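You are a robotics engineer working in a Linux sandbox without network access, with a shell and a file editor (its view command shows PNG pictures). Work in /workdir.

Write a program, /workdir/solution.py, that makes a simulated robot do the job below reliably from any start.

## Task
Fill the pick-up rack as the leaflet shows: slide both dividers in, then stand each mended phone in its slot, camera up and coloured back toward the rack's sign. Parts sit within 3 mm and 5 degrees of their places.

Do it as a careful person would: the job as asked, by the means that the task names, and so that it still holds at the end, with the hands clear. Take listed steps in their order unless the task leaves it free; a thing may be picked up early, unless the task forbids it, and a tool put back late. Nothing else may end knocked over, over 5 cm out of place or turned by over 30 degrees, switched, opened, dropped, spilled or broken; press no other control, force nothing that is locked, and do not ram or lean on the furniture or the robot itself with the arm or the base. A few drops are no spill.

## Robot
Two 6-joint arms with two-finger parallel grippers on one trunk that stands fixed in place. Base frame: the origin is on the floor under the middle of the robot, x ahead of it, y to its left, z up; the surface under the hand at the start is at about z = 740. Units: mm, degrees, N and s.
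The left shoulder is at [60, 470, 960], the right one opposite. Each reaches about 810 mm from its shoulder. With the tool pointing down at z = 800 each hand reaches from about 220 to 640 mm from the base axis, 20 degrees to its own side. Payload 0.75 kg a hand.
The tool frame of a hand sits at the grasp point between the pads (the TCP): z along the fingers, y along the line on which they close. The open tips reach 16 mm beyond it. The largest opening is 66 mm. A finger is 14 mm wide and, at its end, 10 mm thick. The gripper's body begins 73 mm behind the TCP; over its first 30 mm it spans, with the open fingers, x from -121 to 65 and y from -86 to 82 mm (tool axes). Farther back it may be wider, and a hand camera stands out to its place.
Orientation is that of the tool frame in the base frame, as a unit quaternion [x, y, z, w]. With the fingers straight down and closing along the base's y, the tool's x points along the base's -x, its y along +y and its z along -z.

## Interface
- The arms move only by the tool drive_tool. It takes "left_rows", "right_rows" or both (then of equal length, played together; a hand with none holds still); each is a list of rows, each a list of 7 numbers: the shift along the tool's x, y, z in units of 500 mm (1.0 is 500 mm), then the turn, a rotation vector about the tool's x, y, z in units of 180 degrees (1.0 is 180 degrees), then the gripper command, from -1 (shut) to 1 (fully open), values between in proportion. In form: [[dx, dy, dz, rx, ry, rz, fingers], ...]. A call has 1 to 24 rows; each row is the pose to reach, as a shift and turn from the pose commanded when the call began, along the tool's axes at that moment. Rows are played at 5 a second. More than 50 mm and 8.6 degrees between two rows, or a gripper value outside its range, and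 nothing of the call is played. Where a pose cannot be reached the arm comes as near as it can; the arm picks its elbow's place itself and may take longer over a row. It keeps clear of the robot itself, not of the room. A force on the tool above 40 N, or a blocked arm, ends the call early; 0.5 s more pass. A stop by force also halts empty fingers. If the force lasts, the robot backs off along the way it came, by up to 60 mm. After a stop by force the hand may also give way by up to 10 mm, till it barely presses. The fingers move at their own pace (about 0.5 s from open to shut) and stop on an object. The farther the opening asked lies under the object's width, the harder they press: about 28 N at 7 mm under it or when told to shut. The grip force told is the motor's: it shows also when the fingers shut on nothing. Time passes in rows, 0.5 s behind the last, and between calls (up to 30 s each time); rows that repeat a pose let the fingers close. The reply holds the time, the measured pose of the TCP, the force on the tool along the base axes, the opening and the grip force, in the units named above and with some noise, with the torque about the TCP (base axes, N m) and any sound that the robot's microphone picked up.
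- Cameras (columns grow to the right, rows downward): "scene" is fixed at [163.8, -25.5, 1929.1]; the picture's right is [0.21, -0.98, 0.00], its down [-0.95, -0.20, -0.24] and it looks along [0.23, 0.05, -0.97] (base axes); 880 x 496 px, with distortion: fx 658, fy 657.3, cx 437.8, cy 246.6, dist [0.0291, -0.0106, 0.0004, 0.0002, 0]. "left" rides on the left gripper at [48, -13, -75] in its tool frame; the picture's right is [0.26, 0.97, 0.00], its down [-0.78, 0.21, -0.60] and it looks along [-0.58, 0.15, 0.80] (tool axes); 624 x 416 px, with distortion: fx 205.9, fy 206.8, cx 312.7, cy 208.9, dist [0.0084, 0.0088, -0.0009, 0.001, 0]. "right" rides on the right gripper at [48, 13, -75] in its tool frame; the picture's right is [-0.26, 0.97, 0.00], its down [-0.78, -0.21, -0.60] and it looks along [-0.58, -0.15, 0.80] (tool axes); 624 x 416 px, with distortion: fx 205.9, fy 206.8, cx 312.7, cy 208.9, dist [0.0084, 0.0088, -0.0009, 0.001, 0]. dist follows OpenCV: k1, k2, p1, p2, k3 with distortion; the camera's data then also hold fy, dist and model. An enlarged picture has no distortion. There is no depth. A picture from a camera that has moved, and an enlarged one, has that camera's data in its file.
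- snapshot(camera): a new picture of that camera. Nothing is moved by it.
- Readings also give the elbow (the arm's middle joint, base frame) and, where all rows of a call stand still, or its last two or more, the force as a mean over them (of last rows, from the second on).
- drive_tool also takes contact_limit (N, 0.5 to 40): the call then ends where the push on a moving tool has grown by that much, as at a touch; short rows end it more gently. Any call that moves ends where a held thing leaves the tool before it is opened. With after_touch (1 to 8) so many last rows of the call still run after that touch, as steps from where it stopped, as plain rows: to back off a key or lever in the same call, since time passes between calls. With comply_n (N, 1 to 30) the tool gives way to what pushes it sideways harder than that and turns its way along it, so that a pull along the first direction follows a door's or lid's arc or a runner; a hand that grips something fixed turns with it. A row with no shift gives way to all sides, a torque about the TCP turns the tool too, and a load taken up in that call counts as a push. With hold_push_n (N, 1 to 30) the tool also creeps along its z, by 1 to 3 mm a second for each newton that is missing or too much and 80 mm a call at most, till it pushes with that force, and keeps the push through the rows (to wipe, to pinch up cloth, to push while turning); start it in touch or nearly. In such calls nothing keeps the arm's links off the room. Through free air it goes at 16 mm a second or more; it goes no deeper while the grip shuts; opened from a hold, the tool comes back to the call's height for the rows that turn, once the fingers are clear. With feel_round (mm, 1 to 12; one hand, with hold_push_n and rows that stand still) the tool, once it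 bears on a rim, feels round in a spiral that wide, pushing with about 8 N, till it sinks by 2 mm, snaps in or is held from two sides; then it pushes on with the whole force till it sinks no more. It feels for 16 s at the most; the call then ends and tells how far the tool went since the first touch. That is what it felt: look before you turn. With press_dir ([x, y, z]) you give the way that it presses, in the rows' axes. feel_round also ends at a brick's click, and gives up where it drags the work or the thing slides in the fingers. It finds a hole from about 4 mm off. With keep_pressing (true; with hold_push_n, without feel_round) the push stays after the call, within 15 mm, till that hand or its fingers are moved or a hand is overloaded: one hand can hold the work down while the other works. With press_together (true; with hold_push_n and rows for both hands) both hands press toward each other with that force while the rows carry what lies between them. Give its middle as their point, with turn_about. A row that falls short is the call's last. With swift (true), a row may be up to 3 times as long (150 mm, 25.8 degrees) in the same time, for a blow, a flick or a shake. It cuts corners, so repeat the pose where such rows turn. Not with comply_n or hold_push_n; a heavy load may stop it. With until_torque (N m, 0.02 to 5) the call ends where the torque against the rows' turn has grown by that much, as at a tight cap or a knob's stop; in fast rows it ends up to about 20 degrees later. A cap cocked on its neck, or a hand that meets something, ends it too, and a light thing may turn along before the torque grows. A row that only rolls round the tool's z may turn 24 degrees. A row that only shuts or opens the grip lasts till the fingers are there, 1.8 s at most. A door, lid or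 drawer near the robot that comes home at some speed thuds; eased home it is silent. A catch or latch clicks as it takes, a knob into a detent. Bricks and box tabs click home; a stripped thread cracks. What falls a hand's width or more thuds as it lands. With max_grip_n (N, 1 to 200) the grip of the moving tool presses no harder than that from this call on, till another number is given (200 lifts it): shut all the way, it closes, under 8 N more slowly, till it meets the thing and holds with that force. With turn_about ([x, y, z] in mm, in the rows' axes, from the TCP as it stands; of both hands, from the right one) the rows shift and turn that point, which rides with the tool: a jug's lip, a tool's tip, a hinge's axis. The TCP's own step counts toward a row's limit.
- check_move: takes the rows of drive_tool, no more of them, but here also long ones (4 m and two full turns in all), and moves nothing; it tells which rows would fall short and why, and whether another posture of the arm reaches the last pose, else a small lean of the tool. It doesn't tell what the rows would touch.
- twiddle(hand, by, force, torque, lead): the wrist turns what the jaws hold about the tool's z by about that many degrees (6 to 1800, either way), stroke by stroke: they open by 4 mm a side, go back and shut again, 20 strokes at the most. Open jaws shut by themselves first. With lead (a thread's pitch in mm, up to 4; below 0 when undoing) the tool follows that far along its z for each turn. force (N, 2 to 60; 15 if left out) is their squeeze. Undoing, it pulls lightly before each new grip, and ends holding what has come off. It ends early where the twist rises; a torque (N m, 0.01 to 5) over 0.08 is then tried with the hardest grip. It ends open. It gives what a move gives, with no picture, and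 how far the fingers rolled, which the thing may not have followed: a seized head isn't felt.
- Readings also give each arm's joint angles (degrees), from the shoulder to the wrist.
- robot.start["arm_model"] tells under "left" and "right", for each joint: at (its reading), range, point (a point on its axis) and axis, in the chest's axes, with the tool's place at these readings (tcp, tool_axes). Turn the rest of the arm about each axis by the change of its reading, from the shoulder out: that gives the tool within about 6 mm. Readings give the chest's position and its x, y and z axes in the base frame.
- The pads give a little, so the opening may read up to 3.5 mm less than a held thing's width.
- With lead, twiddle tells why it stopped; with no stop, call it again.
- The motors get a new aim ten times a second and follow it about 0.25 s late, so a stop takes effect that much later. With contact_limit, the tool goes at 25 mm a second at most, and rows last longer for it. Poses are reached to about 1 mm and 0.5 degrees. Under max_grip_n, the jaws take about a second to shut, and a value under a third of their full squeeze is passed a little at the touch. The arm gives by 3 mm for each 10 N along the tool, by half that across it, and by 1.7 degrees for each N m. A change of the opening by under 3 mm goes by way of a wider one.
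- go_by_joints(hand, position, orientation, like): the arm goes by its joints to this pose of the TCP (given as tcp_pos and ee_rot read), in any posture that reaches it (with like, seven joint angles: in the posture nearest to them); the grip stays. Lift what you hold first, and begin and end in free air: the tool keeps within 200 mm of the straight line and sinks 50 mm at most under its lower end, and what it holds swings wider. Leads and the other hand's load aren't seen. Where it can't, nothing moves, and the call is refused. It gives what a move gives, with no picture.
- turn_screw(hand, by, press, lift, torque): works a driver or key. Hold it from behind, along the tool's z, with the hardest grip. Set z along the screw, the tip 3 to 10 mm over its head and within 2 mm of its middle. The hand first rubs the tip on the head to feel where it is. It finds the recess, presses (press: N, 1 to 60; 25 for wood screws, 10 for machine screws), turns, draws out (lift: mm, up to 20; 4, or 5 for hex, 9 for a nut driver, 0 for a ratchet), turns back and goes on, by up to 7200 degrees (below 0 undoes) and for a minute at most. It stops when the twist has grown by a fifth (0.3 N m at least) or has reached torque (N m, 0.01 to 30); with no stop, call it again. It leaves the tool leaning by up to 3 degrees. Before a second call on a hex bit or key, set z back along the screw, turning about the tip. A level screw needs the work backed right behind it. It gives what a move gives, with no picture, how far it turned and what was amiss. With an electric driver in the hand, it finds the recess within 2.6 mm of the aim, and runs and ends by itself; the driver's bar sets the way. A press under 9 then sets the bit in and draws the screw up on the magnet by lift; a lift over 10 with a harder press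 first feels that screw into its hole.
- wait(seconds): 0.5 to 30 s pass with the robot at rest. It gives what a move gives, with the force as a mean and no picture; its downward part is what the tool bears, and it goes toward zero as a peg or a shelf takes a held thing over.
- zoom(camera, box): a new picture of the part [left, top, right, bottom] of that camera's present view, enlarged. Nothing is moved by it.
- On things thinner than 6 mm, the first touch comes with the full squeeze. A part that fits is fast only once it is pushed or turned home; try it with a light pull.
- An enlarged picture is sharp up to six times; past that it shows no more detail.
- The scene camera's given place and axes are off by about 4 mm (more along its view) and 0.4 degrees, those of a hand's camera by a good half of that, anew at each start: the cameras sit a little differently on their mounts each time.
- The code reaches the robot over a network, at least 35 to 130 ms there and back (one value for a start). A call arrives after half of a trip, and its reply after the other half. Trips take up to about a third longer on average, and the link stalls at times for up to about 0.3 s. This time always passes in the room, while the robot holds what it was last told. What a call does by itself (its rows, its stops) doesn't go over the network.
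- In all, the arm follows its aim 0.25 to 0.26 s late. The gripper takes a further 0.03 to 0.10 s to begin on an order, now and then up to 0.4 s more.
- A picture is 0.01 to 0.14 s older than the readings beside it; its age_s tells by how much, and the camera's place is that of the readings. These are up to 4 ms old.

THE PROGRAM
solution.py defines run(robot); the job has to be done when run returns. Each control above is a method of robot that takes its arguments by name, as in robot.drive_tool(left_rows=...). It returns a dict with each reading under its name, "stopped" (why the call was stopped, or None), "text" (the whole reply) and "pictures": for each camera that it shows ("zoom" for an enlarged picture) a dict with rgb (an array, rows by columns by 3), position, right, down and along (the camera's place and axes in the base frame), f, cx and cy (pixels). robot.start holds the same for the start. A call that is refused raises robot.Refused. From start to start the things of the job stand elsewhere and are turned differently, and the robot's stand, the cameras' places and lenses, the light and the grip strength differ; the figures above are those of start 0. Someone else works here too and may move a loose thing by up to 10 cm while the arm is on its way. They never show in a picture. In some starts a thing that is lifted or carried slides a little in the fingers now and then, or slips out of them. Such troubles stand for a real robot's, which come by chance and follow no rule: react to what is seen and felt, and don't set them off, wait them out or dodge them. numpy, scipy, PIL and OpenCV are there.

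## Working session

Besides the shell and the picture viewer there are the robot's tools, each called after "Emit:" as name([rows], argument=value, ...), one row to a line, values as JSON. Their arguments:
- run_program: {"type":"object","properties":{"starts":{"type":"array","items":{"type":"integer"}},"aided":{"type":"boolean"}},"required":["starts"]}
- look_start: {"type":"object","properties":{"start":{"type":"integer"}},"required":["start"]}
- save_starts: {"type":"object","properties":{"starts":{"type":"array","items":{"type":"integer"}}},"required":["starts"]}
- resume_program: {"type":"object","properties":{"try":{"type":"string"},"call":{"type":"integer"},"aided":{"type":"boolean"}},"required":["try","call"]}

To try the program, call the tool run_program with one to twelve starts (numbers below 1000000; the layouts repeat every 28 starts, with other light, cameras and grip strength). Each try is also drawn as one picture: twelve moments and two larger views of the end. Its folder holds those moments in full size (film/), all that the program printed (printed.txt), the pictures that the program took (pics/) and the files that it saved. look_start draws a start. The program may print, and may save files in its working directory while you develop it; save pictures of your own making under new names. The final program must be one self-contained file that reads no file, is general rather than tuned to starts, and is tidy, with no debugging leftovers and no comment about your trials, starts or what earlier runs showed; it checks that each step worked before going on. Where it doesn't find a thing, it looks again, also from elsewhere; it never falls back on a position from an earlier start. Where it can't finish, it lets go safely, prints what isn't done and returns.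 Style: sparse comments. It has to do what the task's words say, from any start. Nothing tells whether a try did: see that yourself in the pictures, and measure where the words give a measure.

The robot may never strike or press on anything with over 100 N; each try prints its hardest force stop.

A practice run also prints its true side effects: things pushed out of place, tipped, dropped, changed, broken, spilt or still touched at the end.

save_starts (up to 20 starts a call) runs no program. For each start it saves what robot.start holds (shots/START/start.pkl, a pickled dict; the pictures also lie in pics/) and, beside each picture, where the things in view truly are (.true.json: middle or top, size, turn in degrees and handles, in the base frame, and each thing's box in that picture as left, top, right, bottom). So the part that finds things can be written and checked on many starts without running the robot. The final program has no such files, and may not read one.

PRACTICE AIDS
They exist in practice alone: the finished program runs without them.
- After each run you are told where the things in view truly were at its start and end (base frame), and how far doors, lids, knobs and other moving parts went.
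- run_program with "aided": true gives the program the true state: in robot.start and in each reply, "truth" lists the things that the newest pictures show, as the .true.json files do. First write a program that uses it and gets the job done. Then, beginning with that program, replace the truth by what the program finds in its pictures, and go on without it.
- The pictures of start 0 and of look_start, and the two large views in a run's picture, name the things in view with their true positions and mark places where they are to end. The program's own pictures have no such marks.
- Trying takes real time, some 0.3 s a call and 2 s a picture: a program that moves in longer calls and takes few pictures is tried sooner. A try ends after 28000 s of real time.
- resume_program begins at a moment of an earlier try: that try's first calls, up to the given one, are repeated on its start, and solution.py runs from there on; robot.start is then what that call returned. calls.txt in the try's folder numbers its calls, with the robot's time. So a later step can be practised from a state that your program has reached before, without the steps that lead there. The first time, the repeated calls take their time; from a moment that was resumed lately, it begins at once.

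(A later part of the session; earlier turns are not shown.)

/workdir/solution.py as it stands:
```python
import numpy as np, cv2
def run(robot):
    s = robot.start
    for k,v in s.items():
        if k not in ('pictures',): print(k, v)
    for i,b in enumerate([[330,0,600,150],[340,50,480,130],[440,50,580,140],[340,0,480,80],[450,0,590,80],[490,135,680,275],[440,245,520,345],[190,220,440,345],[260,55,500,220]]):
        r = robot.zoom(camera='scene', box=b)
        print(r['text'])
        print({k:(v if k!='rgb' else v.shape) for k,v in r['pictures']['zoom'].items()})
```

View /workdir/pics/m0.png

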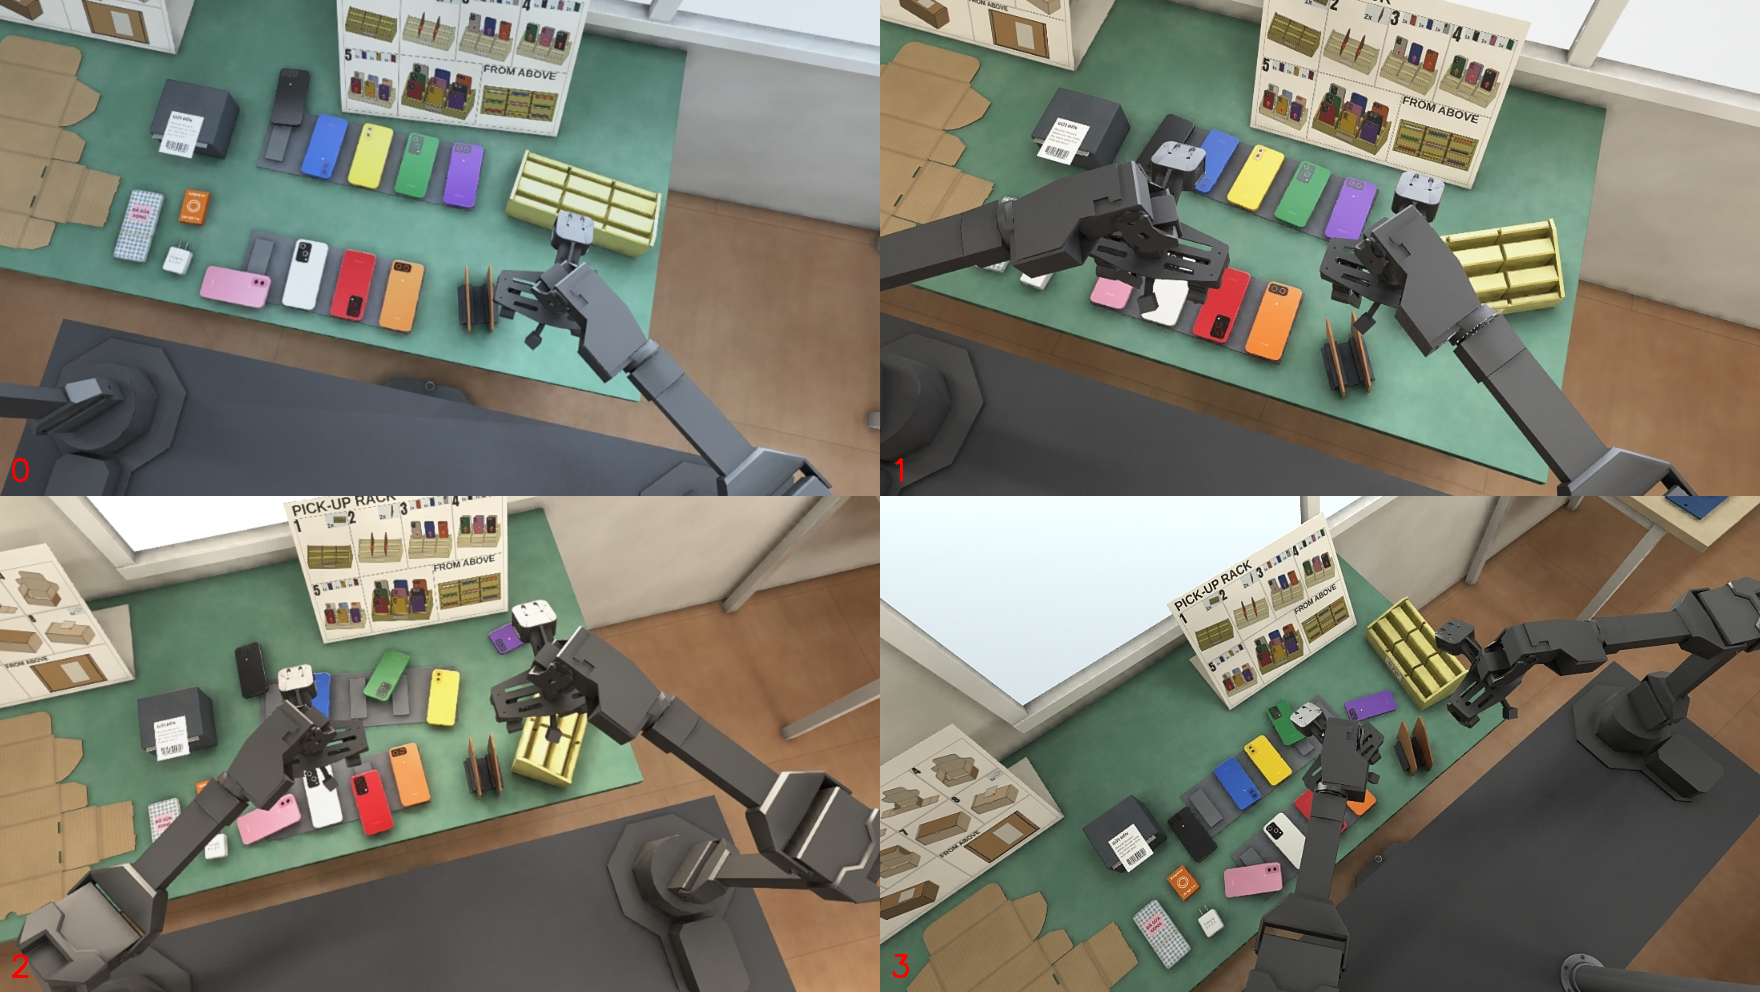

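View /workdir/pics/m4.png

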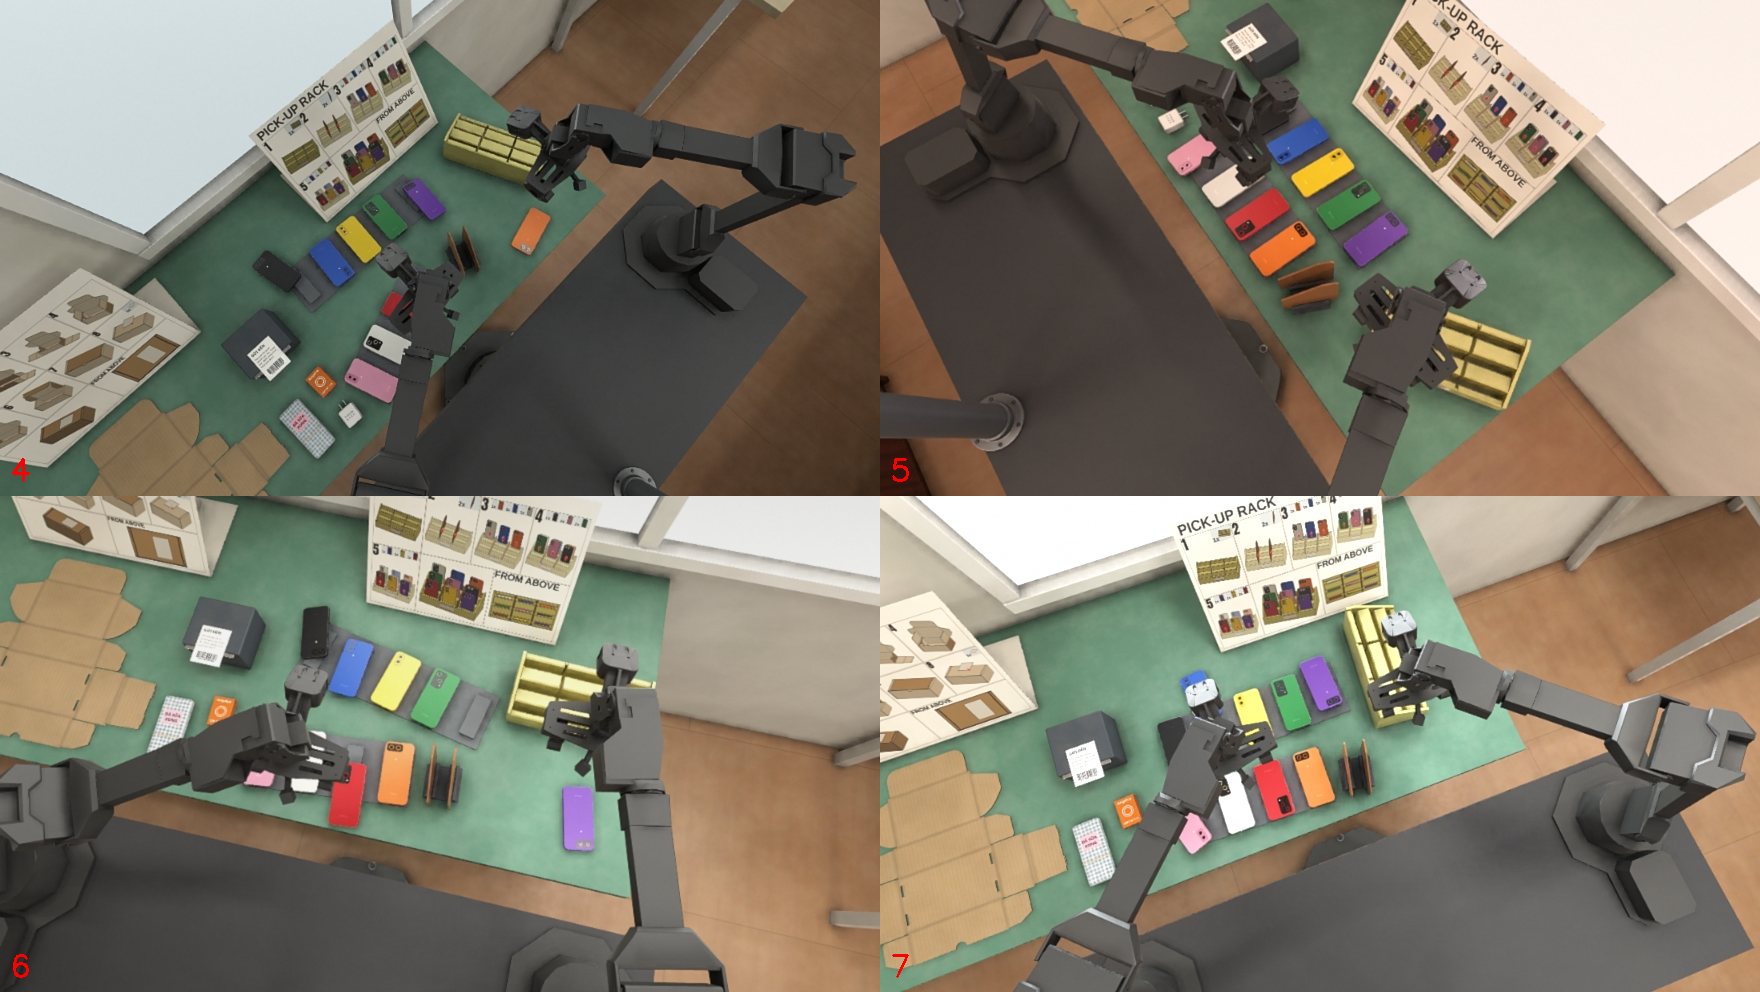

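View /workdir/pics/m8.png

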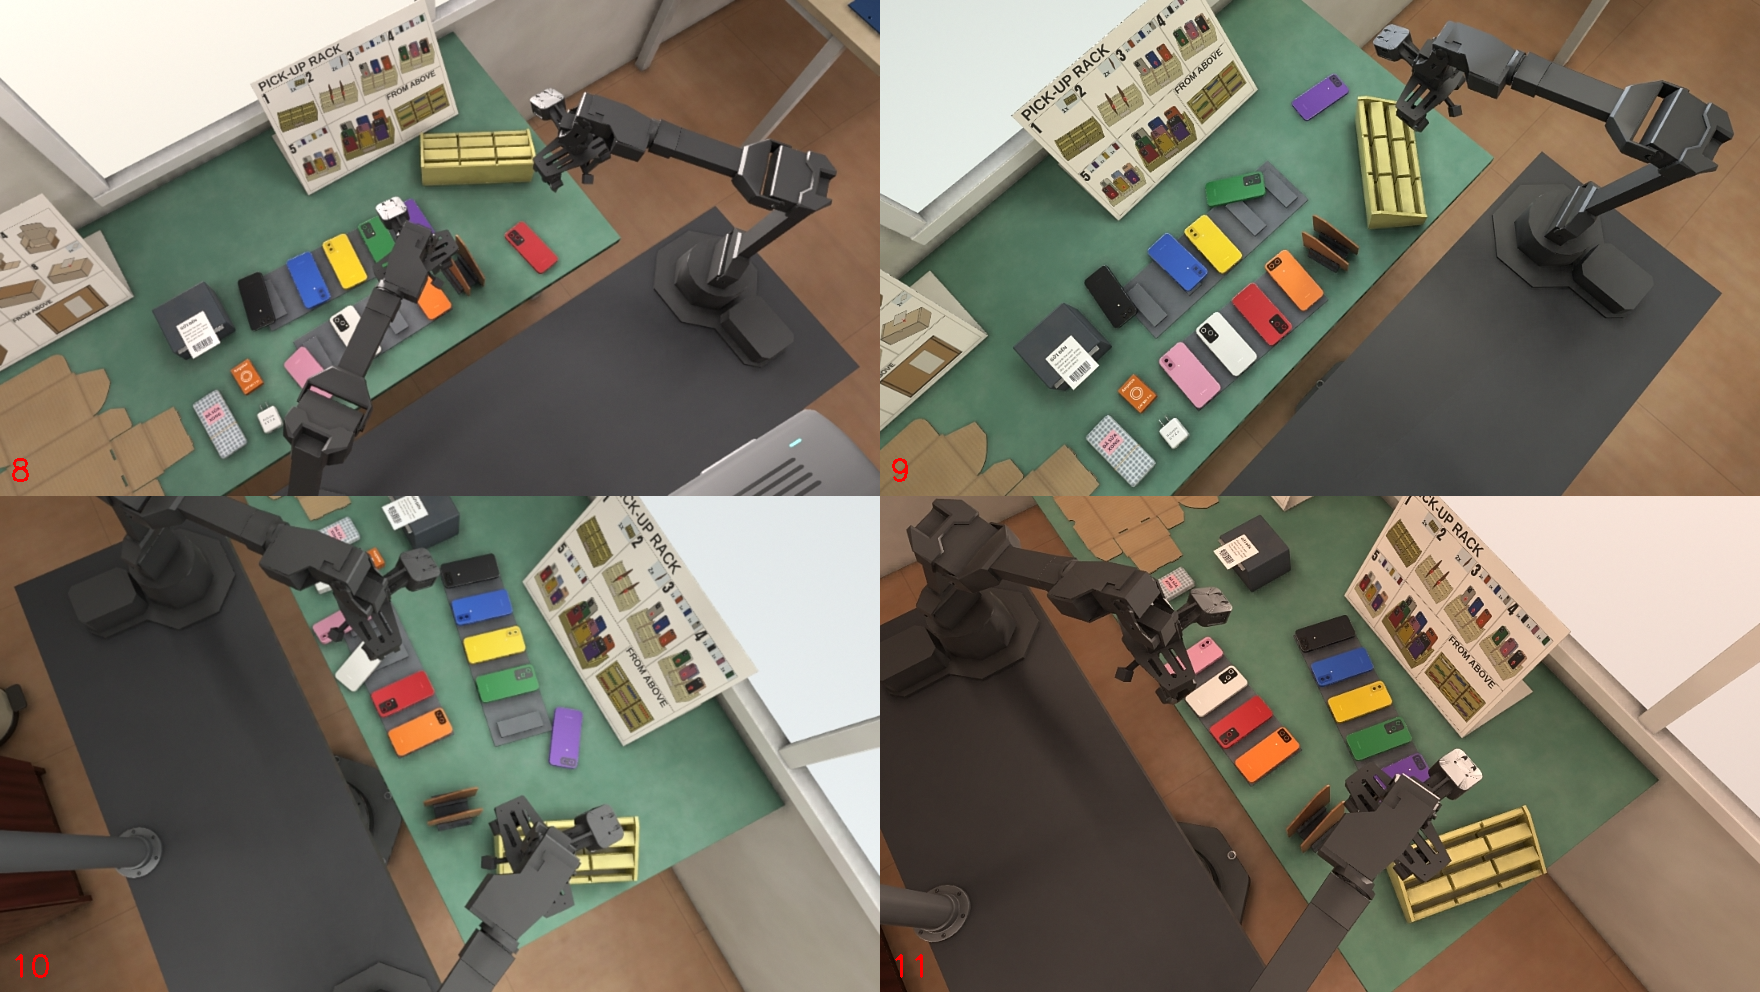

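```bash
cd /workdir; python3 - <<'E'
import json
for s in range(14):
    T={}
    for c in ('scene','left','right'):
        for i,t in enumerate(json.load(open(f'shots/{s}/pics/000_{c}.true.json'))['things']):
            if 'mailer' in t['name']: continue
            T[(t['name'],tuple(t['centre']))]=t
    print('start',s)
    for k in sorted(T):
        t=T[k]; print('   ',t['name'][:12].ljust(12),[int(v) for v in t['centre']],t.get('size') if 'phone' not in t['name'] else '',t.get('yaw'),t.get('tilt'),t.get('foot_top_z'))
E
```

```text
start 0
    black mended [679, 368, 751]  -83.0 6 [740.0, 762.0]
    blue mended  [592, 277, 755]  87.0 0 [751.0, 759.0]
    green mended [591, 97, 755]  -92.0 0 [751.0, 759.0]
    orange mende [341, 71, 755]  -90.0 0 [751.0, 759.0]
    pick-up rack [576, -218, 788] [258.0, 116.0, 97.0] 83.0 0 [740.0, 837.0]
    pink mended  [295, 369, 754]  180.0 9 [740.0, 767.0]
    purple mende [591, 7, 755]  -88.0 0 [751.0, 759.0]
    rack divider [350, -47, 796] [3.0, 105.0, 104.0] -76.0 2 [744.0, 848.0]
    rack divider [360, -85, 796] [3.0, 105.0, 104.0] -76.0 2 [744.0, 848.0]
    red mended p [342, 161, 755]  90.0 0 [751.0, 759.0]
    white mended [344, 251, 755]  -89.0 0 [751.0, 759.0]
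    yellow mende [592, 187, 755]  -92.0 0 [751.0, 759.0]
start 1
    black mended [615, 329, 755]  82.0 0 [751.0, 759.0]
    blue mended  [608, 239, 755]  82.0 0 [751.0, 759.0]
    divider stan [329, -99, 752] [72.0, 70.0, 24.0] -59.0 0 [740.0, 764.0]
    green mended [594, 60, 755]  -97.0 0 [751.0, 759.0]
    orange mende [359, 34, 755]  -90.0 0 [751.0, 759.0]
    pick-up rack [518, -257, 788] [258.0, 116.0, 97.0] -64.0 0 [740.0, 837.0]
    pink mended  [364, 304, 755]  -89.0 0 [751.0, 759.0]
    purple mende [586, -30, 755]  -93.0 0 [751.0, 759.0]
    rack divider [318, -81, 796] [3.0, 105.0, 104.0] -59.0 2 [744.0, 848.0]
    rack divider [338, -115, 796] [3.0, 105.0, 104.0] -59.0 2 [744.0, 848.0]
    red mended p [360, 124, 755]  90.0 0 [751.0, 759.0]
    short phone  [361, 169, 745]  -91.0 0 [740.0, 751.0]
    white mended [362, 214, 755]  -89.0 0 [751.0, 759.0]
    yellow mende [601, 150, 755]  -97.0 0 [751.0, 759.0]
start 2
    black mended [682, 216, 750]  -88.0 9 [740.0, 761.0]
    blue mended  [576, 93, 755]  78.0 0 [751.0, 759.0]
    charger      [328, 334, 750] [38.0, 60.0, 21.0] -94.0 0 [740.0, 761.0]
    divider stan [337, -214, 752] [72.0, 70.0, 24.0] -93.0 0 [740.0, 764.0]
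    green mended [597, -68, 755]  53.0 10 [740.0, 769.0]
    long phone m [561, 4, 745]  -99.0 0 [740.0, 751.0]
    orange mende [370, -65, 755]  -89.0 0 [751.0, 759.0]
    pick-up rack [407, -388, 788] [258.0, 116.0, 97.0] -33.0 0 [740.0, 837.0]
    pink mended  [348, 227, 755]  -170.0 9 [740.0, 769.0]
    purple mende [631, -375, 744]  14.0 0 [740.0, 748.0]
    rack divider [336, -232, 796] [3.0, 105.0, 104.0] -93.0 2 [744.0, 848.0]
    rack divider [338, -192, 796] [3.0, 105.0, 104.0] -93.0 2 [744.0, 848.0]
    red mended p [332, 21, 755]  -86.0 0 [751.0, 759.0]
    short phone  [370, 70, 745]  -90.0 0 [740.0, 751.0]
    white mended [370, 115, 755]  -88.0 0 [751.0, 759.0]
    yellow mende [517, -173, 755]  -110.0 0 [751.0, 759.0]
start 3
    black mended [503, 413, 746]  -90.0 4 [740.0, 753.0]
    blue mended  [532, 265, 755]  87.0 0 [751.0, 759.0]
    charger      [328, 484, 750] [38.0, 60.0, 21.0] -94.0 0 [740.0, 761.0]
    divider stan [324, -105, 752] [72.0, 70.0, 24.0] -113.0 0 [740.0, 764.0]
    green mended [582, 81, 755]  -102.0 9 [740.0, 769.0]
    long phone m [532, 175, 745]  -90.0 0 [740.0, 751.0]
    orange mende [352, 73, 755]  -88.0 0 [751.0, 759.0]
    pick-up rack [512, -281, 788] [258.0, 116.0, 97.0] 171.0 0 [740.0, 837.0]
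    pink mended  [333, 366, 754]  148.0 8 [740.0, 769.0]
    purple mende [485, -115, 744]  -22.0 0 [740.0, 748.0]
    rack divider [317, -122, 796] [3.0, 105.0, 104.0] -113.0 2 [744.0, 848.0]
    rack divider [332, -85, 796] [3.0, 105.0, 104.0] -113.0 2 [744.0, 848.0]
    red mended p [350, 163, 755]  92.0 0 [751.0, 759.0]
    short phone  [350, 208, 745]  -89.0 0 [740.0, 751.0]
    white mended [349, 253, 755]  -87.0 0 [751.0, 759.0]
    yellow mende [532, 175, 755]  -92.0 0 [751.0, 759.0]
start 4
    black mended [708, 237, 751]  -80.0 7 [740.0, 763.0]
    blue mended  [626, 123, 755]  85.0 0 [751.0, 759.0]
    charger      [328, 334, 750] [38.0, 60.0, 21.0] -94.0 0 [740.0, 761.0]
    divider stan [399, -127, 752] [72.0, 70.0, 24.0] -113.0 0 [740.0, 764.0]
    green mended [619, -56, 755]  -94.0 0 [751.0, 759.0]
    long phone m [623, 33, 745]  -92.0 0 [740.0, 751.0]
    orange mende [321, -305, 744]  15.0 0 [740.0, 748.0]
    pick-up rack [542, -399, 788] [258.0, 116.0, 97.0] 24.0 0 [740.0, 837.0]
    pink mended  [341, 247, 755]  -71.0 0 [751.0, 759.0]
    purple mende [582, -166, 754]  -96.0 18 [740.0, 768.0]
    rack divider [392, -144, 796] [3.0, 105.0, 104.0] -113.0 2 [744.0, 848.0]
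    rack divider [408, -107, 796] [3.0, 105.0, 104.0] -113.0 2 [744.0, 848.0]
    red mended p [395, 75, 755]  108.0 0 [751.0, 759.0]
    short phone  [381, 118, 745]  -73.0 0 [740.0, 751.0]
    white mended [368, 161, 755]  -71.0 0 [751.0, 759.0]
    yellow mende [623, 33, 755]  -94.0 0 [751.0, 759.0]
start 5
    black mended [472, 270, 755]  88.0 0 [751.0, 759.0]
    blue mended  [513, 184, 755]  87.0 0 [751.0, 759.0]
    charger      [328, 384, 750] [38.0, 60.0, 21.0] -94.0 0 [740.0, 761.0]
    divider stan [342, -99, 752] [72.0, 70.0, 24.0] -115.0 0 [740.0, 764.0]
    green mended [513, 4, 755]  -92.0 0 [751.0, 759.0]
    long phone m [513, 94, 745]  -90.0 0 [740.0, 751.0]
    orange mende [351, 3, 755]  -89.0 0 [751.0, 759.0]
    pick-up rack [471, -333, 788] [258.0, 116.0, 97.0] -56.0 0 [740.0, 837.0]
    pink mended  [330, 287, 755]  93.0 0 [751.0, 759.0]
    purple mende [514, -86, 755]  -88.0 0 [751.0, 759.0]
    rack divider [334, -116, 796] [3.0, 105.0, 104.0] -115.0 2 [744.0, 848.0]
    rack divider [351, -79, 796] [3.0, 105.0, 104.0] -115.0 2 [744.0, 848.0]
    red mended p [351, 93, 755]  91.0 0 [751.0, 759.0]
    short phone  [351, 138, 745]  -90.0 0 [740.0, 751.0]
    white mended [351, 183, 755]  -88.0 0 [751.0, 759.0]
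    yellow mende [513, 94, 755]  -92.0 0 [751.0, 759.0]
start 6
    black mended [640, 148, 754]  105.0 10 [740.0, 768.0]
    blue mended  [578, 52, 755]  -95.0 0 [751.0, 759.0]
    charger      [328, 284, 750] [38.0, 60.0, 21.0] -94.0 0 [740.0, 761.0]
    divider stan [382, -188, 752] [72.0, 70.0, 24.0] -86.0 0 [740.0, 764.0]
    green mended [551, -135, 755]  -104.0 0 [751.0, 759.0]
    long phone m [570, -47, 745]  -102.0 0 [740.0, 751.0]
    orange mende [379, -95, 755]  -84.0 0 [751.0, 759.0]
    pick-up rack [593, -415, 788] [258.0, 116.0, 97.0] -92.0 0 [740.0, 837.0]
    pink mended  [356, 174, 755]  -83.0 0 [751.0, 759.0]
    purple mende [373, -462, 744]  100.0 0 [740.0, 748.0]
    rack divider [380, -166, 796] [3.0, 105.0, 104.0] -86.0 2 [744.0, 848.0]
    rack divider [384, -206, 796] [3.0, 105.0, 104.0] -86.0 2 [744.0, 848.0]
    red mended p [317, -12, 754]  -85.0 9 [740.0, 768.0]
    short phone  [368, 40, 745]  -85.0 0 [740.0, 751.0]
    white mended [364, 85, 755]  -83.0 0 [751.0, 759.0]
    yellow mende [570, -47, 755]  -104.0 0 [751.0, 759.0]
start 7
    black mended [526, 295, 755]  88.0 0 [751.0, 759.0]
    blue mended  [617, 212, 751]  -85.0 6 [740.0, 762.0]
    boxed cable  [425, 435, 748] [42.0, 62.0, 16.0] -87.0 0 [740.0, 756.0]
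    divider stan [329, -54, 752] [72.0, 70.0, 24.0] -102.0 0 [740.0, 764.0]
    green mended [530, 26, 755]  -91.0 0 [751.0, 759.0]
    long phone m [528, 116, 745]  -89.0 0 [740.0, 751.0]
    orange mende [352, 38, 755]  -92.0 0 [751.0, 759.0]
    pick-up rack [530, -202, 788] [258.0, 116.0, 97.0] -5.0 0 [740.0, 837.0]
    pink mended  [356, 328, 755]  109.0 12 [740.0, 769.0]
    purple mende [549, -54, 755]  92.0 0 [751.0, 759.0]
    rack divider [325, -72, 796] [3.0, 105.0, 104.0] -102.0 2 [744.0, 848.0]
    rack divider [333, -33, 796] [3.0, 105.0, 104.0] -102.0 2 [744.0, 848.0]
    red mended p [357, 127, 755]  88.0 0 [751.0, 759.0]
    short phone  [359, 172, 745]  -93.0 0 [740.0, 751.0]
    white mended [361, 217, 755]  -91.0 0 [751.0, 759.0]
    yellow mende [528, 116, 755]  -91.0 0 [751.0, 759.0]
start 8
    black mended [563, 343, 752]  77.0 12 [740.0, 765.0]
    blue mended  [543, 223, 755]  83.0 0 [751.0, 759.0]
    charger      [328, 434, 750] [38.0, 60.0, 21.0] -94.0 0 [740.0, 761.0]
    divider stan [371, -75, 752] [72.0, 70.0, 24.0] -88.0 0 [740.0, 764.0]
    green mended [532, 43, 755]  -96.0 0 [751.0, 759.0]
    long phone m [537, 133, 745]  -94.0 0 [740.0, 751.0]
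    orange mende [378, 18, 755]  -89.0 0 [751.0, 759.0]
    pick-up rack [591, -259, 788] [258.0, 116.0, 97.0] 59.0 0 [740.0, 837.0]
    pink mended  [352, 322, 752]  99.0 15 [740.0, 764.0]
    purple mende [526, -46, 755]  -92.0 0 [751.0, 759.0]
    rack divider [370, -54, 796] [3.0, 105.0, 104.0] -88.0 2 [744.0, 848.0]
    rack divider [372, -94, 796] [3.0, 105.0, 104.0] -88.0 2 [744.0, 848.0]
    red mended p [338, -241, 744]  -83.0 0 [740.0, 748.0]
    short phone  [378, 153, 745]  -90.0 0 [740.0, 751.0]
    white mended [378, 198, 755]  -88.0 0 [751.0, 759.0]
    yellow mende [537, 133, 755]  -96.0 0 [751.0, 759.0]
start 9
    black mended [607, 197, 750]  81.0 12 [740.0, 760.0]
    blue mended  [562, 56, 755]  91.0 0 [751.0, 759.0]
    green mended [593, -136, 753]  144.0 9 [740.0, 767.0]
    orange mende [365, -81, 755]  -96.0 0 [751.0, 759.0]
    pick-up rack [391, -397, 788] [258.0, 116.0, 97.0] -41.0 0 [740.0, 837.0]
    pink mended  [378, 192, 755]  -93.0 0 [751.0, 759.0]
    purple mende [618, -423, 744]  171.0 0 [740.0, 748.0]
    rack divider [352, -160, 796] [3.0, 105.0, 104.0] -78.0 2 [744.0, 848.0]
    rack divider [361, -199, 796] [3.0, 105.0, 104.0] -78.0 2 [744.0, 848.0]
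    red mended p [362, 12, 755]  86.0 0 [751.0, 759.0]
    white mended [370, 102, 755]  -93.0 0 [751.0, 759.0]
    yellow mende [538, -21, 755]  -94.0 0 [751.0, 759.0]
start 10
    black mended [616, 263, 755]  76.0 0 [751.0, 759.0]
    blue mended  [599, 174, 755]  76.0 0 [751.0, 759.0]
    charger      [328, 384, 750] [38.0, 60.0, 21.0] -94.0 0 [740.0, 761.0]
    divider stan [340, -186, 752] [72.0, 70.0, 24.0] -105.0 0 [740.0, 764.0]
    green mended [566, -3, 755]  -103.0 0 [751.0, 759.0]
    long phone m [582, 86, 745]  -101.0 0 [740.0, 751.0]
    orange mende [356, -14, 755]  -91.0 0 [751.0, 759.0]
    pick-up rack [494, -357, 788] [258.0, 116.0, 97.0] -24.0 0 [740.0, 837.0]
    pink mended  [315, 282, 753]  95.0 18 [740.0, 766.0]
    purple mende [620, -159, 746]  144.0 4 [740.0, 753.0]
    rack divider [335, -203, 796] [3.0, 105.0, 104.0] -105.0 2 [744.0, 848.0]
    rack divider [346, -165, 796] [3.0, 105.0, 104.0] -105.0 2 [744.0, 848.0]
    red mended p [360, 76, 755]  89.0 0 [751.0, 759.0]
    short phone  [361, 121, 745]  -92.0 0 [740.0, 751.0]
    white mended [315, 178, 755]  -68.0 9 [740.0, 770.0]
    yellow mende [582, 86, 755]  -103.0 0 [751.0, 759.0]
start 11
    black mended [649, 118, 755]  75.0 0 [751.0, 759.0]
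    blue mended  [631, 30, 755]  75.0 0 [751.0, 759.0]
    charger      [378, 334, 750] [38.0, 60.0, 21.0] -94.0 0 [740.0, 761.0]
    divider stan [388, -219, 752] [72.0, 70.0, 24.0] -83.0 0 [740.0, 764.0]
    green mended [594, -146, 755]  -104.0 0 [751.0, 759.0]
    orange mende [392, -45, 755]  -86.0 0 [751.0, 759.0]
    pick-up rack [561, -438, 788] [258.0, 116.0, 97.0] -16.0 0 [740.0, 837.0]
    pink mended  [379, 224, 755]  -85.0 0 [751.0, 759.0]
    purple mende [576, -234, 755]  -100.0 0 [751.0, 759.0]
    rack divider [386, -198, 796] [3.0, 105.0, 104.0] -83.0 2 [744.0, 848.0]
    rack divider [391, -237, 796] [3.0, 105.0, 104.0] -83.0 2 [744.0, 848.0]
    red mended p [387, 45, 755]  94.0 0 [751.0, 759.0]
    short phone  [385, 90, 745]  -87.0 0 [740.0, 751.0]
    white mended [383, 135, 755]  -85.0 0 [751.0, 759.0]
    yellow mende [613, -58, 755]  -104.0 0 [751.0, 759.0]
start 12
    black mended [629, 276, 755]  173.0 10 [740.0, 770.0]
    blue mended  [639, 164, 755]  -95.0 0 [751.0, 759.0]
    charger      [328, 384, 750] [38.0, 60.0, 21.0] -94.0 0 [740.0, 761.0]
    divider stan [379, -117, 752] [72.0, 70.0, 24.0] -90.0 0 [740.0, 764.0]
    green mended [622, -363, 744]  -171.0 0 [740.0, 748.0]
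    long phone m [586, 79, 745]  -96.0 0 [740.0, 751.0]
    orange mende [374, -20, 755]  -93.0 0 [751.0, 759.0]
    pick-up rack [385, -297, 788] [258.0, 116.0, 97.0] 177.0 0 [740.0, 837.0]
    pink mended  [336, 275, 753]  46.0 9 [740.0, 767.0]
    purple mende [547, -103, 755]  91.0 0 [751.0, 759.0]
    rack divider [379, -135, 796] [3.0, 105.0, 104.0] -90.0 2 [744.0, 848.0]
    rack divider [379, -95, 796] [3.0, 105.0, 104.0] -90.0 2 [744.0, 848.0]
    red mended p [380, 70, 755]  87.0 0 [751.0, 759.0]
    short phone  [383, 114, 745]  -94.0 0 [740.0, 751.0]
    white mended [386, 159, 755]  -92.0 0 [751.0, 759.0]
    yellow mende [553, 23, 755]  -161.0 0 [751.0, 759.0]
start 13
    black mended [570, 242, 753]  -62.0 9 [740.0, 765.0]
    blue mended  [526, 117, 755]  90.0 0 [751.0, 759.0]
    charger      [328, 384, 750] [38.0, 60.0, 21.0] -94.0 0 [740.0, 761.0]
    divider stan [330, -152, 752] [72.0, 70.0, 24.0] -105.0 0 [740.0, 764.0]
    green mended [536, -63, 755]  -89.0 0 [751.0, 759.0]
    long phone m [531, 27, 745]  -87.0 0 [740.0, 751.0]
    orange mende [375, -27, 755]  -84.0 0 [751.0, 759.0]
    pick-up rack [439, -276, 788] [258.0, 116.0, 97.0] 0.0 0 [740.0, 837.0]
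    pink mended  [397, 279, 753]  -55.0 9 [740.0, 766.0]
    purple mende [627, -153, 751]  -99.0 6 [740.0, 762.0]
    rack divider [326, -170, 796] [3.0, 105.0, 104.0] -105.0 2 [744.0, 848.0]
    rack divider [336, -131, 796] [3.0, 105.0, 104.0] -105.0 2 [744.0, 848.0]
    red mended p [367, 63, 755]  96.0 0 [751.0, 759.0]
    short phone  [363, 108, 745]  -85.0 0 [740.0, 751.0]
    white mended [359, 152, 755]  -83.0 0 [751.0, 759.0]
    yellow mende [531, 27, 755]  -89.0 0 [751.0, 759.0]
```

```bash
cd /workdir; tail -n +41 runs/002_start0/printed.txt | cut -c1-3500 | head -8; cat runs/002_start0/calls.txt; python3 -c "
import pickle
d=pickle.load(open('shots/1/start.pkl','rb'))
for c in d['pictures']: print({k:v for k,v in d['pictures'][c].items() if k!='rgb'})
"; pip list 2>/dev/null | head -50; which gcc g++ cc
```

```text
arm_model {'left': {'at': [-44.64, 3.2, 0.0, 98.73, -0.16, 80.24, -44.63], 'range': [[-175.0, 175.0], [-104.0, 70.0], [0.0, 0.0], [2.0, 178.0], [-175.0, 175.0], [-105.0, 126.0], [-175.0, 175.0]], 'point': [[60.0, 470.0, -48.0], [60.0, 470.0, 0.0], [60.0, 470.0, 0.0], [114.2, 523.5, 296.2], [253.5, 661.0, 254.9], [323.1, 729.8, 234.2], [320.1, 727.2, 129.5]], 'axis': [[0.0, 0.0, -1.0], [-0.7026, 0.7116, 0.0], [0.0, 0.0, 0.0], [-0.7026, 0.7116, 0.0], [-0.6962, -0.6874, 0.2067], [-0.7022, 0.712, 0.0028], [0.0289, 0.0246, 0.9993]], 'slides': [False, False, False, False, False, False, False], 'tcp': [317.4, 724.9, 34.6], 'tool_axes': [[-0.9996, 0.0, 0.0281], [-0.0007, 0.9997, -0.0246], [-0.0281, -0.0246, -0.9993]]}, 'right': {'at': [50.88, 11.4, 0.0, 84.74, 0.07, 84.49, 50.67], 'range': [[-175.0, 175.0], [-104.0, 70.0], [0.0, 0.0], [2.0, 178.0], [-175.0, 175.0], [-105.0, 126.0], [-175.0, 175.0]], 'point': [[60.0, -470.0, -48.1], [60.0, -470.0, 0.0],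 [60.0, -470.0, 0.0], [134.2, -378.7, 282.3], [259.7, -224.4, 260.9], [322.4, -147.3, 250.2], [321.6, -148.1, 145.5]], 'axis': [[0.0, 0.0, 1.0], [-0.7758, 0.631, 0.0], [0.0, 0.0, 0.0], [-0.7758, 0.631, 0.0], [0.6273, 0.7714, -0.107], [-0.7757, 0.6311, 0.0013], [-0.0079, -0.0077, -0.9999]], 'slides': [False, False, False, False, False, False, False], 'tcp': [320.9, -148.9, 50.5], 'tool_axes': [[-1.0, -0.0027, 0.0072], [-0.0028, 1.0, -0.0077], [-0.0071, -0.0077, -0.9999]]}}
3.27 times; it has an f, cx and cy of its own
{'position': array([ 163.8,  -25.5, 1929.1]), 'right': array([ 0.2056, -0.9786,  0.    ]), 'down': array([-0.951 , -0.1998, -0.2359]), 'along': array([ 0.2309,  0.0485, -0.9718]), 'f': 2148.5, 'cx': 351.5, 'cy': 807.7, 'age_s': 0.036, 'rgb': (497, 880, 3)}
6.23 times; it has an f, cx and cy of its own
{'position': array([ 163.8,  -25.5, 1929.1]), 'right': array([ 0.2056, -0.9786,  0.    ]), 'down': array([-0.951 , -0.1998, -0.2359]), 'along': array([ 0.2309,  0.0485, -0.9718]), 'f': 4099.7, 'cx': 612.7, 'cy': 1223.4, 'age_s': 0.033, 'rgb': (497, 880, 3)}
5.53 times; it has an f, cx and cy of its own
{'position': array([ 163.8,  -25.5, 1929.1]), 'right': array([ 0.2056, -0.9786,  0.    ]), 'down': array([-0.951 , -0.1998, -0.2359]), 'along': array([ 0.2309,  0.0485, -0.9718]), 'f': 3640.9, 'cx': 41.4, 'cy': 1086.6, 'age_s': 0.016, 'rgb': (497, 880, 3)}
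6.25 times; it has an f, cx and cy of its own
1 0.2 s zoom
2 0.3 s zoom
3 0.5 s zoom
4 0.6 s zoom
5 0.7 s zoom
6 0.8 s zoom
7 0.9 s zoom
8 1.0 s zoom
9 1.1 s zoom
{'position': array([  72.9, -126. , 1774. ]), 'right': array([ 0.2984, -0.9544,  0.    ]), 'down': array([-0.8719, -0.2726, -0.4069]), 'along': array([ 0.3884,  0.1214, -0.9135]), 'f': 658.0, 'cx': 437.8, 'cy': 246.6, 'fy': 657.3, 'dist': array([ 0.0291, -0.0106,  0.0004,  0.0002,  0.    ]), 'model': 'radial', 'age_s': 0.024}
{'position': array([ 280.7, -119.4, 1121.8]), 'right': array([ 0.2555,  0.9668, -0.0106]), 'down': array([ 0.7805, -0.1998,  0.5923]), 'along': array([ 0.5705, -0.1596, -0.8057]), 'f': 205.9, 'cx': 312.7, 'cy': 208.9, 'fy': 206.8, 'dist': array([ 0.0084,  0.0088, -0.0009,  0.001 ,  0.    ]), 'model': 'radial', 'age_s': 0.028}
{'position': array([ 222.9,   91.9, 1150.2]), 'right': array([-0.2551,  0.9668,  0.0127]), 'down': array([0.7793, 0.1978, 0.5947]), 'along': array([ 0.5724,  0.1616, -0.8039]), 'f': 205.9, 'cx': 312.7, 'cy': 208.9, 'fy': 206.8, 'dist': array([ 0.0084,  0.0088, -0.0009,  0.001 ,  0.    ]), 'model': 'radial', 'age_s': 0.039}which: no gcc in (/usr/local/sbin:/usr/local/bin:/usr/sbin:/usr/bin:/sbin:/bin)
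which: no g++ in (/usr/local/sbin:/usr/local/bin:/usr/sbin:/usr/bin:/sbin:/bin)
which: no cc in (/usr/local/sbin:/usr/local/bin:/usr/sbin:/usr/bin:/sbin:/bin)
```

```bash
mkdir -p /workdir/dev && cd /workdir/dev && cat > lib0.py <<'E'
import numpy as np, cv2, pickle, time
from scipy.spatial.transform import Rotation as Rot

def rv(v): return Rot.from_rotvec(np.radians(v)).as_matrix()
def Rx(a): return rv([a,0,0])
def Ry(a): return rv([0,a,0])
def Rz(a): return rv([0,0,a])
def pose(R,p):
    T=np.eye(4); T[:3,:3]=R; T[:3,3]=p; return T
def inv(T):
    return pose(T[:3,:3].T, -T[:3,:3].T@T[:3,3])
def logR(R): return np.degrees(Rot.from_matrix(R).as_rotvec())
DOWN=Ry(180)
SH={'left':np.array([60,470,960.]),'right':np.array([60,-470,960.])}
L1,L2,L3,BEND=305.94,300.,199.7,11.31
def fk(h,q):
    s=1 if h=='right' else -1
    A=Rz(s*q[0]); e=SH[h]+A@Ry(q[1]+BEND)@[0,0,L1]
    F=A@Ry(q[1]+q[3]); w=e+F@[0,0,L2]
    R=F@Rz(s*q[4])@Ry(q[5])@Rz(s*q[6])
    return pose(R,w+R@[0,0,L3])
def ik(h,T,flip=False):
    s=1 if h=='right' else -1
    w=T[:3,3]-L3*T[:3,2]-SH[h]
    r=np.hypot(w[0],w[1]); d=np.linalg.norm(w)
    if d>L1+L2: return None
    q0=np.degrees(np.arctan2(w[1],w[0]))
    g=np.degrees(np.arccos((d*d-L1*L1-L2*L2)/(2*L1*L2)))
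    a=np.degrees(np.arctan2(r,w[2])-np.arccos((d*d+L1*L1-L2*L2)/(2*L1*d)))
    q1=a-BEND; q3=g+BEND
    M=(Rz(q0)@Ry(q1+q3)).T@T[:3,:3]
    a,b,c=Rot.from_matrix(M).as_euler('ZYZ',degrees=True)
    if flip: a,b,c=(a+360)%360-180,-b,(c+360)%360-180
    return np.array([s*q0,q1,0,q3,s*a,b,s*c])
class Bot:
    def __init__(s,robot):
        s.r=robot; s.last=robot.start; s.log=[]
        s.cmd={h:s.read(h) for h in SH}; s.g={h:1.0 for h in SH}
    def read(s,h):
        return pose(Rot.from_quat(s.last[h+'_ee_rot']).as_matrix(), s.last[h+'_tcp_pos'])
    def rep(s,h,tag=''):
        D=s.read(h); C=s.cmd[h]
        print(tag,h,'t',s.last['t'],'cmd',C[:3,3].round(1),'dp',(D[:3,3]-C[:3,3]).round(1),'dr',logR(D[:3,:3]@C[:3,:3].T).round(1),'F',s.last[h+'_wrist_force'],'w',s.last[h+'_gripper_width'],s.last[h+'_grip_force'],'q',s.last[h+'_joint angles'],s.last['stopped'])
    def joints(s,h,T,flip=False):
        q=ik(h,T,flip)
        kw={} if q is None else dict(like=[float(v) for v in q])
        s.last=s.r.go_by_joints(hand=h,position=T[:3,3].tolist(),orientation=Rot.from_matrix(T[:3,:3]).as_quat().tolist(),**kw)
        s.cmd[h]=T.copy()
    def move(s,h,T,g=None,step=30,turn=7,hold=0,**kw):
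        if g is not None: s.g[h]=g
        A=s.cmd[h]; w=logR(A[:3,:3].T@T[:3,:3]); d=T[:3,3]-A[:3,3]
        n=int(max(1,np.ceil(np.linalg.norm(d)/step),np.ceil(np.linalg.norm(w)/turn)))
        P=[pose(A[:3,:3]@rv(w*k/n),A[:3,3]+d*k/n) for k in range(1,n+1)]+[T]*hold
        for i in range(0,len(P),24):
            rows=[]
            for X in P[i:i+24]:
                D=inv(s.cmd[h])@X
                rows.append([*(D[:3,3]/500).tolist(),*(logR(D[:3,:3])/180).tolist(),s.g[h]])
            s.last=s.r.drive_tool(**{h+'_rows':rows},**kw)
            s.cmd[h]=P[i:i+24][-1].copy()
            if s.last['stopped']: break
        return s.last
    def keep(s,r,tag):
        s.log.append(dict(tag=tag,reply=r,last={k:v for k,v in s.last.items() if k!='pictures'},cmd=dict(s.cmd)))
    def snap(s,c,tag=''):
        r=s.r.snapshot(camera=c); s.keep(r,tag); return r['pictures'][c]
    def zoom(s,c,box,tag=''):
        r=s.r.zoom(camera=c,box=[int(b) for b in box]); s.keep(r,tag); return r['pictures']['zoom']
    def save(s):
        pickle.dump(s.log,open('log.pkl','wb'))
def proj(p,X):
    d=np.asarray(X,float)-p['position']
    z=d@p['along']
    return np.stack([p['cx']+p['f']*(d@p['right'])/z,p['cy']+p.get('fy',p['f'])*(d@p['down'])/z],-1)
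def lookat(eye_dir_yaw,tilt,p):
    return pose(Rz(eye_dir_yaw)@Ry(180-tilt),p)
E
cat > e1.py <<'E'
def run(robot):
    b=Bot(robot); t0=time.time()
    for h in SH:
        print(h, fk(h,robot.start[h+'_joint angles']).round(3), b.read(h).round(3), ik(h,b.read(h)))
    sc=robot.start['pictures']['scene']
    def sz(P,w,tag):
        u=proj(sc,P); b.zoom('scene',[u[0]-w,u[1]-w*.56,u[0]+w,u[1]+w*.56],tag)
    T=b.cmd['right'].copy(); T[:3,3]+=[0,0,20]
    r=b.move('right',T); print(r['text']); print(list(r['pictures'])); b.rep('right')
    # gripper profiles
    for roll in (0,90,180,-90):
        T=pose(Rz(90)@Ry(90)@Rz(roll if roll!=180 else 170),[380,60,1150])
        try: b.joints('right',T)
        except robot.Refused as e: print('refused',e); continue
        if roll==0: print(b.last['text'])
        b.rep('right',f'roll{roll}')
        sz(T[:3,3]-70*T[:3,2],130,f'roll{roll}')
        if roll==0:
            sz(T[:3,3]-250*T[:3,2],220,f'arm')
            b.move('right',T,g=-1,hold=3); b.rep('right'); sz(T[:3,3]-70*T[:3,2],130,f'shut'); b.snap('right','shut')
            b.move('right',T,g=1,hold=3)
    print('real',time.time()-t0)
    b.joints('right',lookat(30,10,[250,-400,1000])); b.rep('right')
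    sz([576,-218,800],85,'rack')
    for i,(yaw,tilt,p) in enumerate([(-7,0,[490,-215,900]),(-7,10,[540,-220,890]),(83,0,[560,-330,900]),(83,20,[570,-260,900]),(173,0,[610,-300,880]),(40,10,[500,-300,890]),(90,20,[355,-130,880]),(14,0,[300,-80,890])]):
        T=lookat(yaw,tilt,p)
        try: b.joints('right',T)
        except robot.Refused as e: print('refused',e); continue
        b.rep('right',f'v{i}')
        b.snap('right',f'v{i}')
        b.zoom('right',[150,40,474,256],f'v{i}z')
    print('real',time.time()-t0)
    b.save()
E
cat lib0.py e1.py > ../solution.py
```

```text
(no output)
```

Emit:
run_program(starts=[0], aided=true)

```text
start 0: the program ran to its end; ended at 33 s after 40 calls; force stops 0; side effects: none; picture: runs/003_start0/film.png
truly, at the start (base frame, mm): pick-up rack middle [576.0, -218.0, 788.0], turned 83.0 degrees; rack divider middle [350.0, -47.0, 796.0], turned -76.0 degrees; rack divider middle [360.0, -85.0, 796.0], turned -76.0 degrees; white mended phone middle [344.0, 251.0, 755.0], turned -89.0 degrees; blue mended phone middle [592.0, 277.0, 755.0], turned 87.0 degrees; orange mended phone middle [341.0, 71.0, 755.0], turned -90.0 degrees; green mended phone middle [591.0, 97.0, 755.0], turned -92.0 degrees; pink mended phone middle [295.0, 369.0, 754.0], turned 180.0 degrees; black mended phone middle [679.0, 368.0, 751.0], turned -83.0 degrees; red mended phone middle [342.0, 161.0, 755.0], turned 90.0 degrees; yellow mended phone middle [592.0, 187.0, 755.0], turned -92.0 degrees; purple mended phone middle [591.0, 7.0, 755.0], turned -88.0 degrees; mailer right front ear middle [317.0, 755.0, 741.0], turned to -0.0 degrees (shut 90.0, open 0.0); mailer right wall top middle [405.0, 708.0, 741.0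], turned to 0.0 degrees (shut 90.0, open 0.0); mailer right outer wall middle [405.0, 744.0, 741.0], turned to -0.0 degrees (shut 90.0, open 0.0); mailer right inner wall middle [405.0, 673.0, 741.0], turned to 0.0 degrees (shut 90.0, open 0.0)
truly, at the end (base frame, mm): pick-up rack middle [576.0, -218.0, 788.0], turned 83.0 degrees; rack divider middle [350.0, -47.0, 796.0], turned -76.0 degrees; rack divider middle [360.0, -85.0, 796.0], turned -76.0 degrees; white mended phone middle [344.0, 251.0, 755.0], turned -89.0 degrees; blue mended phone middle [592.0, 277.0, 755.0], turned 87.0 degrees; orange mended phone middle [341.0, 71.0, 755.0], turned -90.0 degrees; green mended phone middle [591.0, 97.0, 755.0], turned -92.0 degrees; pink mended phone middle [295.0, 369.0, 754.0], turned 180.0 degrees; black mended phone middle [679.0, 368.0, 751.0], turned -83.0 degrees; red mended phone middle [342.0, 161.0, 755.0], turned 90.0 degrees; yellow mended phone middle [592.0, 187.0, 755.0], turned -92.0 degrees; purple mended phone middle [591.0, 7.0, 755.0], turned -88.0 degrees; divider stand middle [355.0, -68.0, 752.0], turned -76.0 degrees; mailer right front ear middle [317.0, 755.0, 741.0], turned to -0.0 degrees (shut 90.0, open 0.0); mailer right wall top middle [405.0, 708.0, 741.0], turned to 0.0 degrees (shut 90.0, open 0.0); mailer right outer wall middle [405.0, 744.0, 741.0], turned to -0.0 degrees (shut 90.0, open 0.0)
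truly, parts that move: mailer right front ear turns from 90 (shut) to 0 (open) degrees: -0 at the start, -0 to -0 on the way, -0 at the end; mailer right wall top turns from 90 (shut) to 0 (open) degrees: 0 at the start, 0 to 0 on the way, 0 at the end; mailer right outer wall turns from 90 (shut) to 0 (open) degrees: -0 at the start, -0 to -0 on the way, -0 at the end; mailer right inner wall turns from 90 (shut) to 0 (open) degrees: 0 at the start, 0 to 0 on the way, 0 at the end
, 0.0, 81.4, 102.0, 45.7, -107.6]
right_elbow: [175.5, -349.6, 1216.5]
chest position: [0.2, -0.1, 960.1]
chest axes: [[1.0, 0.0, 0.0], [0.0, 1.0, 0.0], [0.0, 0.0, 1.0]]
roll0 right t 3.8 cmd [ 380.   60. 1150.] dp [-2.5  0.4 -8.4] dr [-1.   0.3  0.5] F [-9.5, -10.1, 0.2] w 66.2 0.0 q [46.1, 22.1, 0.0, 81.4, 102.0, 45.7, -107.6] None
 right t 5.8 cmd [ 380.   60. 1150.] dp [-0.9  0.8 -7. ] dr [-0.8  0.5  0.1] F [-8.4, -8.8, -1.0] w 0.0 21.6 q [46.0, 22.2, 0.0, 81.4, 102.3, 45.3, -107.7] None
roll90 right t 9.8 cmd [ 380.   60. 1150.] dp [-0.5  0.6 -8.1] dr [-0.8  0.5  0.2] F [-9.0, -7.4, 0.2] w 66.2 0.1 q [46.0, 22.3, 0.0, 81.3, 102.4, 45.6, -17.9] None
roll180 right t 11.8 cmd [ 380.   60. 1150.] dp [ 0.   0.7 -8.2] dr [-0.9 -0.   0.1] F [-8.5, -6.8, 1.5] w 66.2 0.1 q [46.0, 22.4, 0.0, 81.2, 102.5, 45.5, 61.6] None
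roll-90 right t 14.0 cmd [ 380.   60. 1150.] dp [ 1.   1.5 -8.8] dr [-0.7 -0.2  0. ] F [-3.2, -1.7, 2.8] w 66.2 0.2 q [46.0, 22.4, 0.0, 81.2, 102.7, 45.4, 161.3] None
real 17.327327728271484
 right t 17.2 cmd [ 250. -400. 1000.] dp [-0.8  1.2 -2.4] dr [ 0.2  0.8 -0.2] F [11.6, 5.3, 3.3] w 66.2 0.0 q [18.4, -35.2, 0.0, 133.8, 2.3, 72.3, -11.9] None
v0 right t 19.4 cmd [ 490. -215.  900.] dp [-4.2 -2.7 -5.8] dr [-0.4  0.9  0.3] F [-17.2, -10.2, -2.2] w 66.2 0.1 q [30.5, 32.6, 0.0, 74.3, 0.1, 74.2, 37.1] None
v1 right t 20.5 cmd [ 540. -220.  890.] dp [-6.5 -1.  -7.3] dr [-0.6  1.4  0.3] F [-19.1, -9.7, 0.6] w 66.2 0.2 q [29.8, 36.2, 0.0, 70.6, -6.1, 66.9, 38.5] None
v2 right t 22.9 cmd [ 560. -330.  900.] dp [-3.1 -1.2 -7.3] dr [-0.4  0.8 -0.3] F [-22.0, -5.2, -2.4] w 66.2 0.0 q [15.8, 36.9, 0.0, 66.9, -0.2, 77.2, -67.0] None
v3 right t 24.2 cmd [ 570. -260.  900.] dp [-3.8 -2.1 -7.8] dr [-0.7  1.4  0.1] F [-17.2, -5.4, 0.2] w 66.2 0.0 q [15.7, 38.2, 0.0, 66.7, 19.2, 69.8, -73.0] None
v4 right t 26.3 cmd [ 610. -300.  880.] dp [-2.2 -1.1 -6.7] dr [-0.1  0.9 -0.5] F [-29.1, -8.0, -2.1] w 66.2 0.0 q [17.1, 53.4, 0.0, 40.2, 0.3, 87.4, -155.6] None
v5 right t 29.0 cmd [ 500. -300.  890.] dp [ -2.6  -1.2 -20.2] dr [-0.9  2.5  0.4] F [19.2, 5.2, -3.3] w 66.2 0.1 q [19.5, 24.7, 0.0, 93.1, 4.1, 55.7, -23.0] None
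v6 right t 30.5 cmd [ 355. -130.  880.] dp [ -0.3  -3.8 -17.5] dr [-1.9  1.7 -0.1] F [14.0, 11.6, -4.5] w 66.2 0.0 q [42.5, 19.9, 0.0, 104.4, 20.0, 46.2, -59.9] None
v7 right t 32.9 cmd [300. -80. 890.] dp [-1.7 -3.7 -5.4] dr [-0.8  0.6  0.1] F [-9.1, -16.1, -0.8] w 66.2 0.0 q [58.3, 25.4, 0.0, 88.3, 0.2, 67.3, 44.1] None
real 44.872297048568726
```

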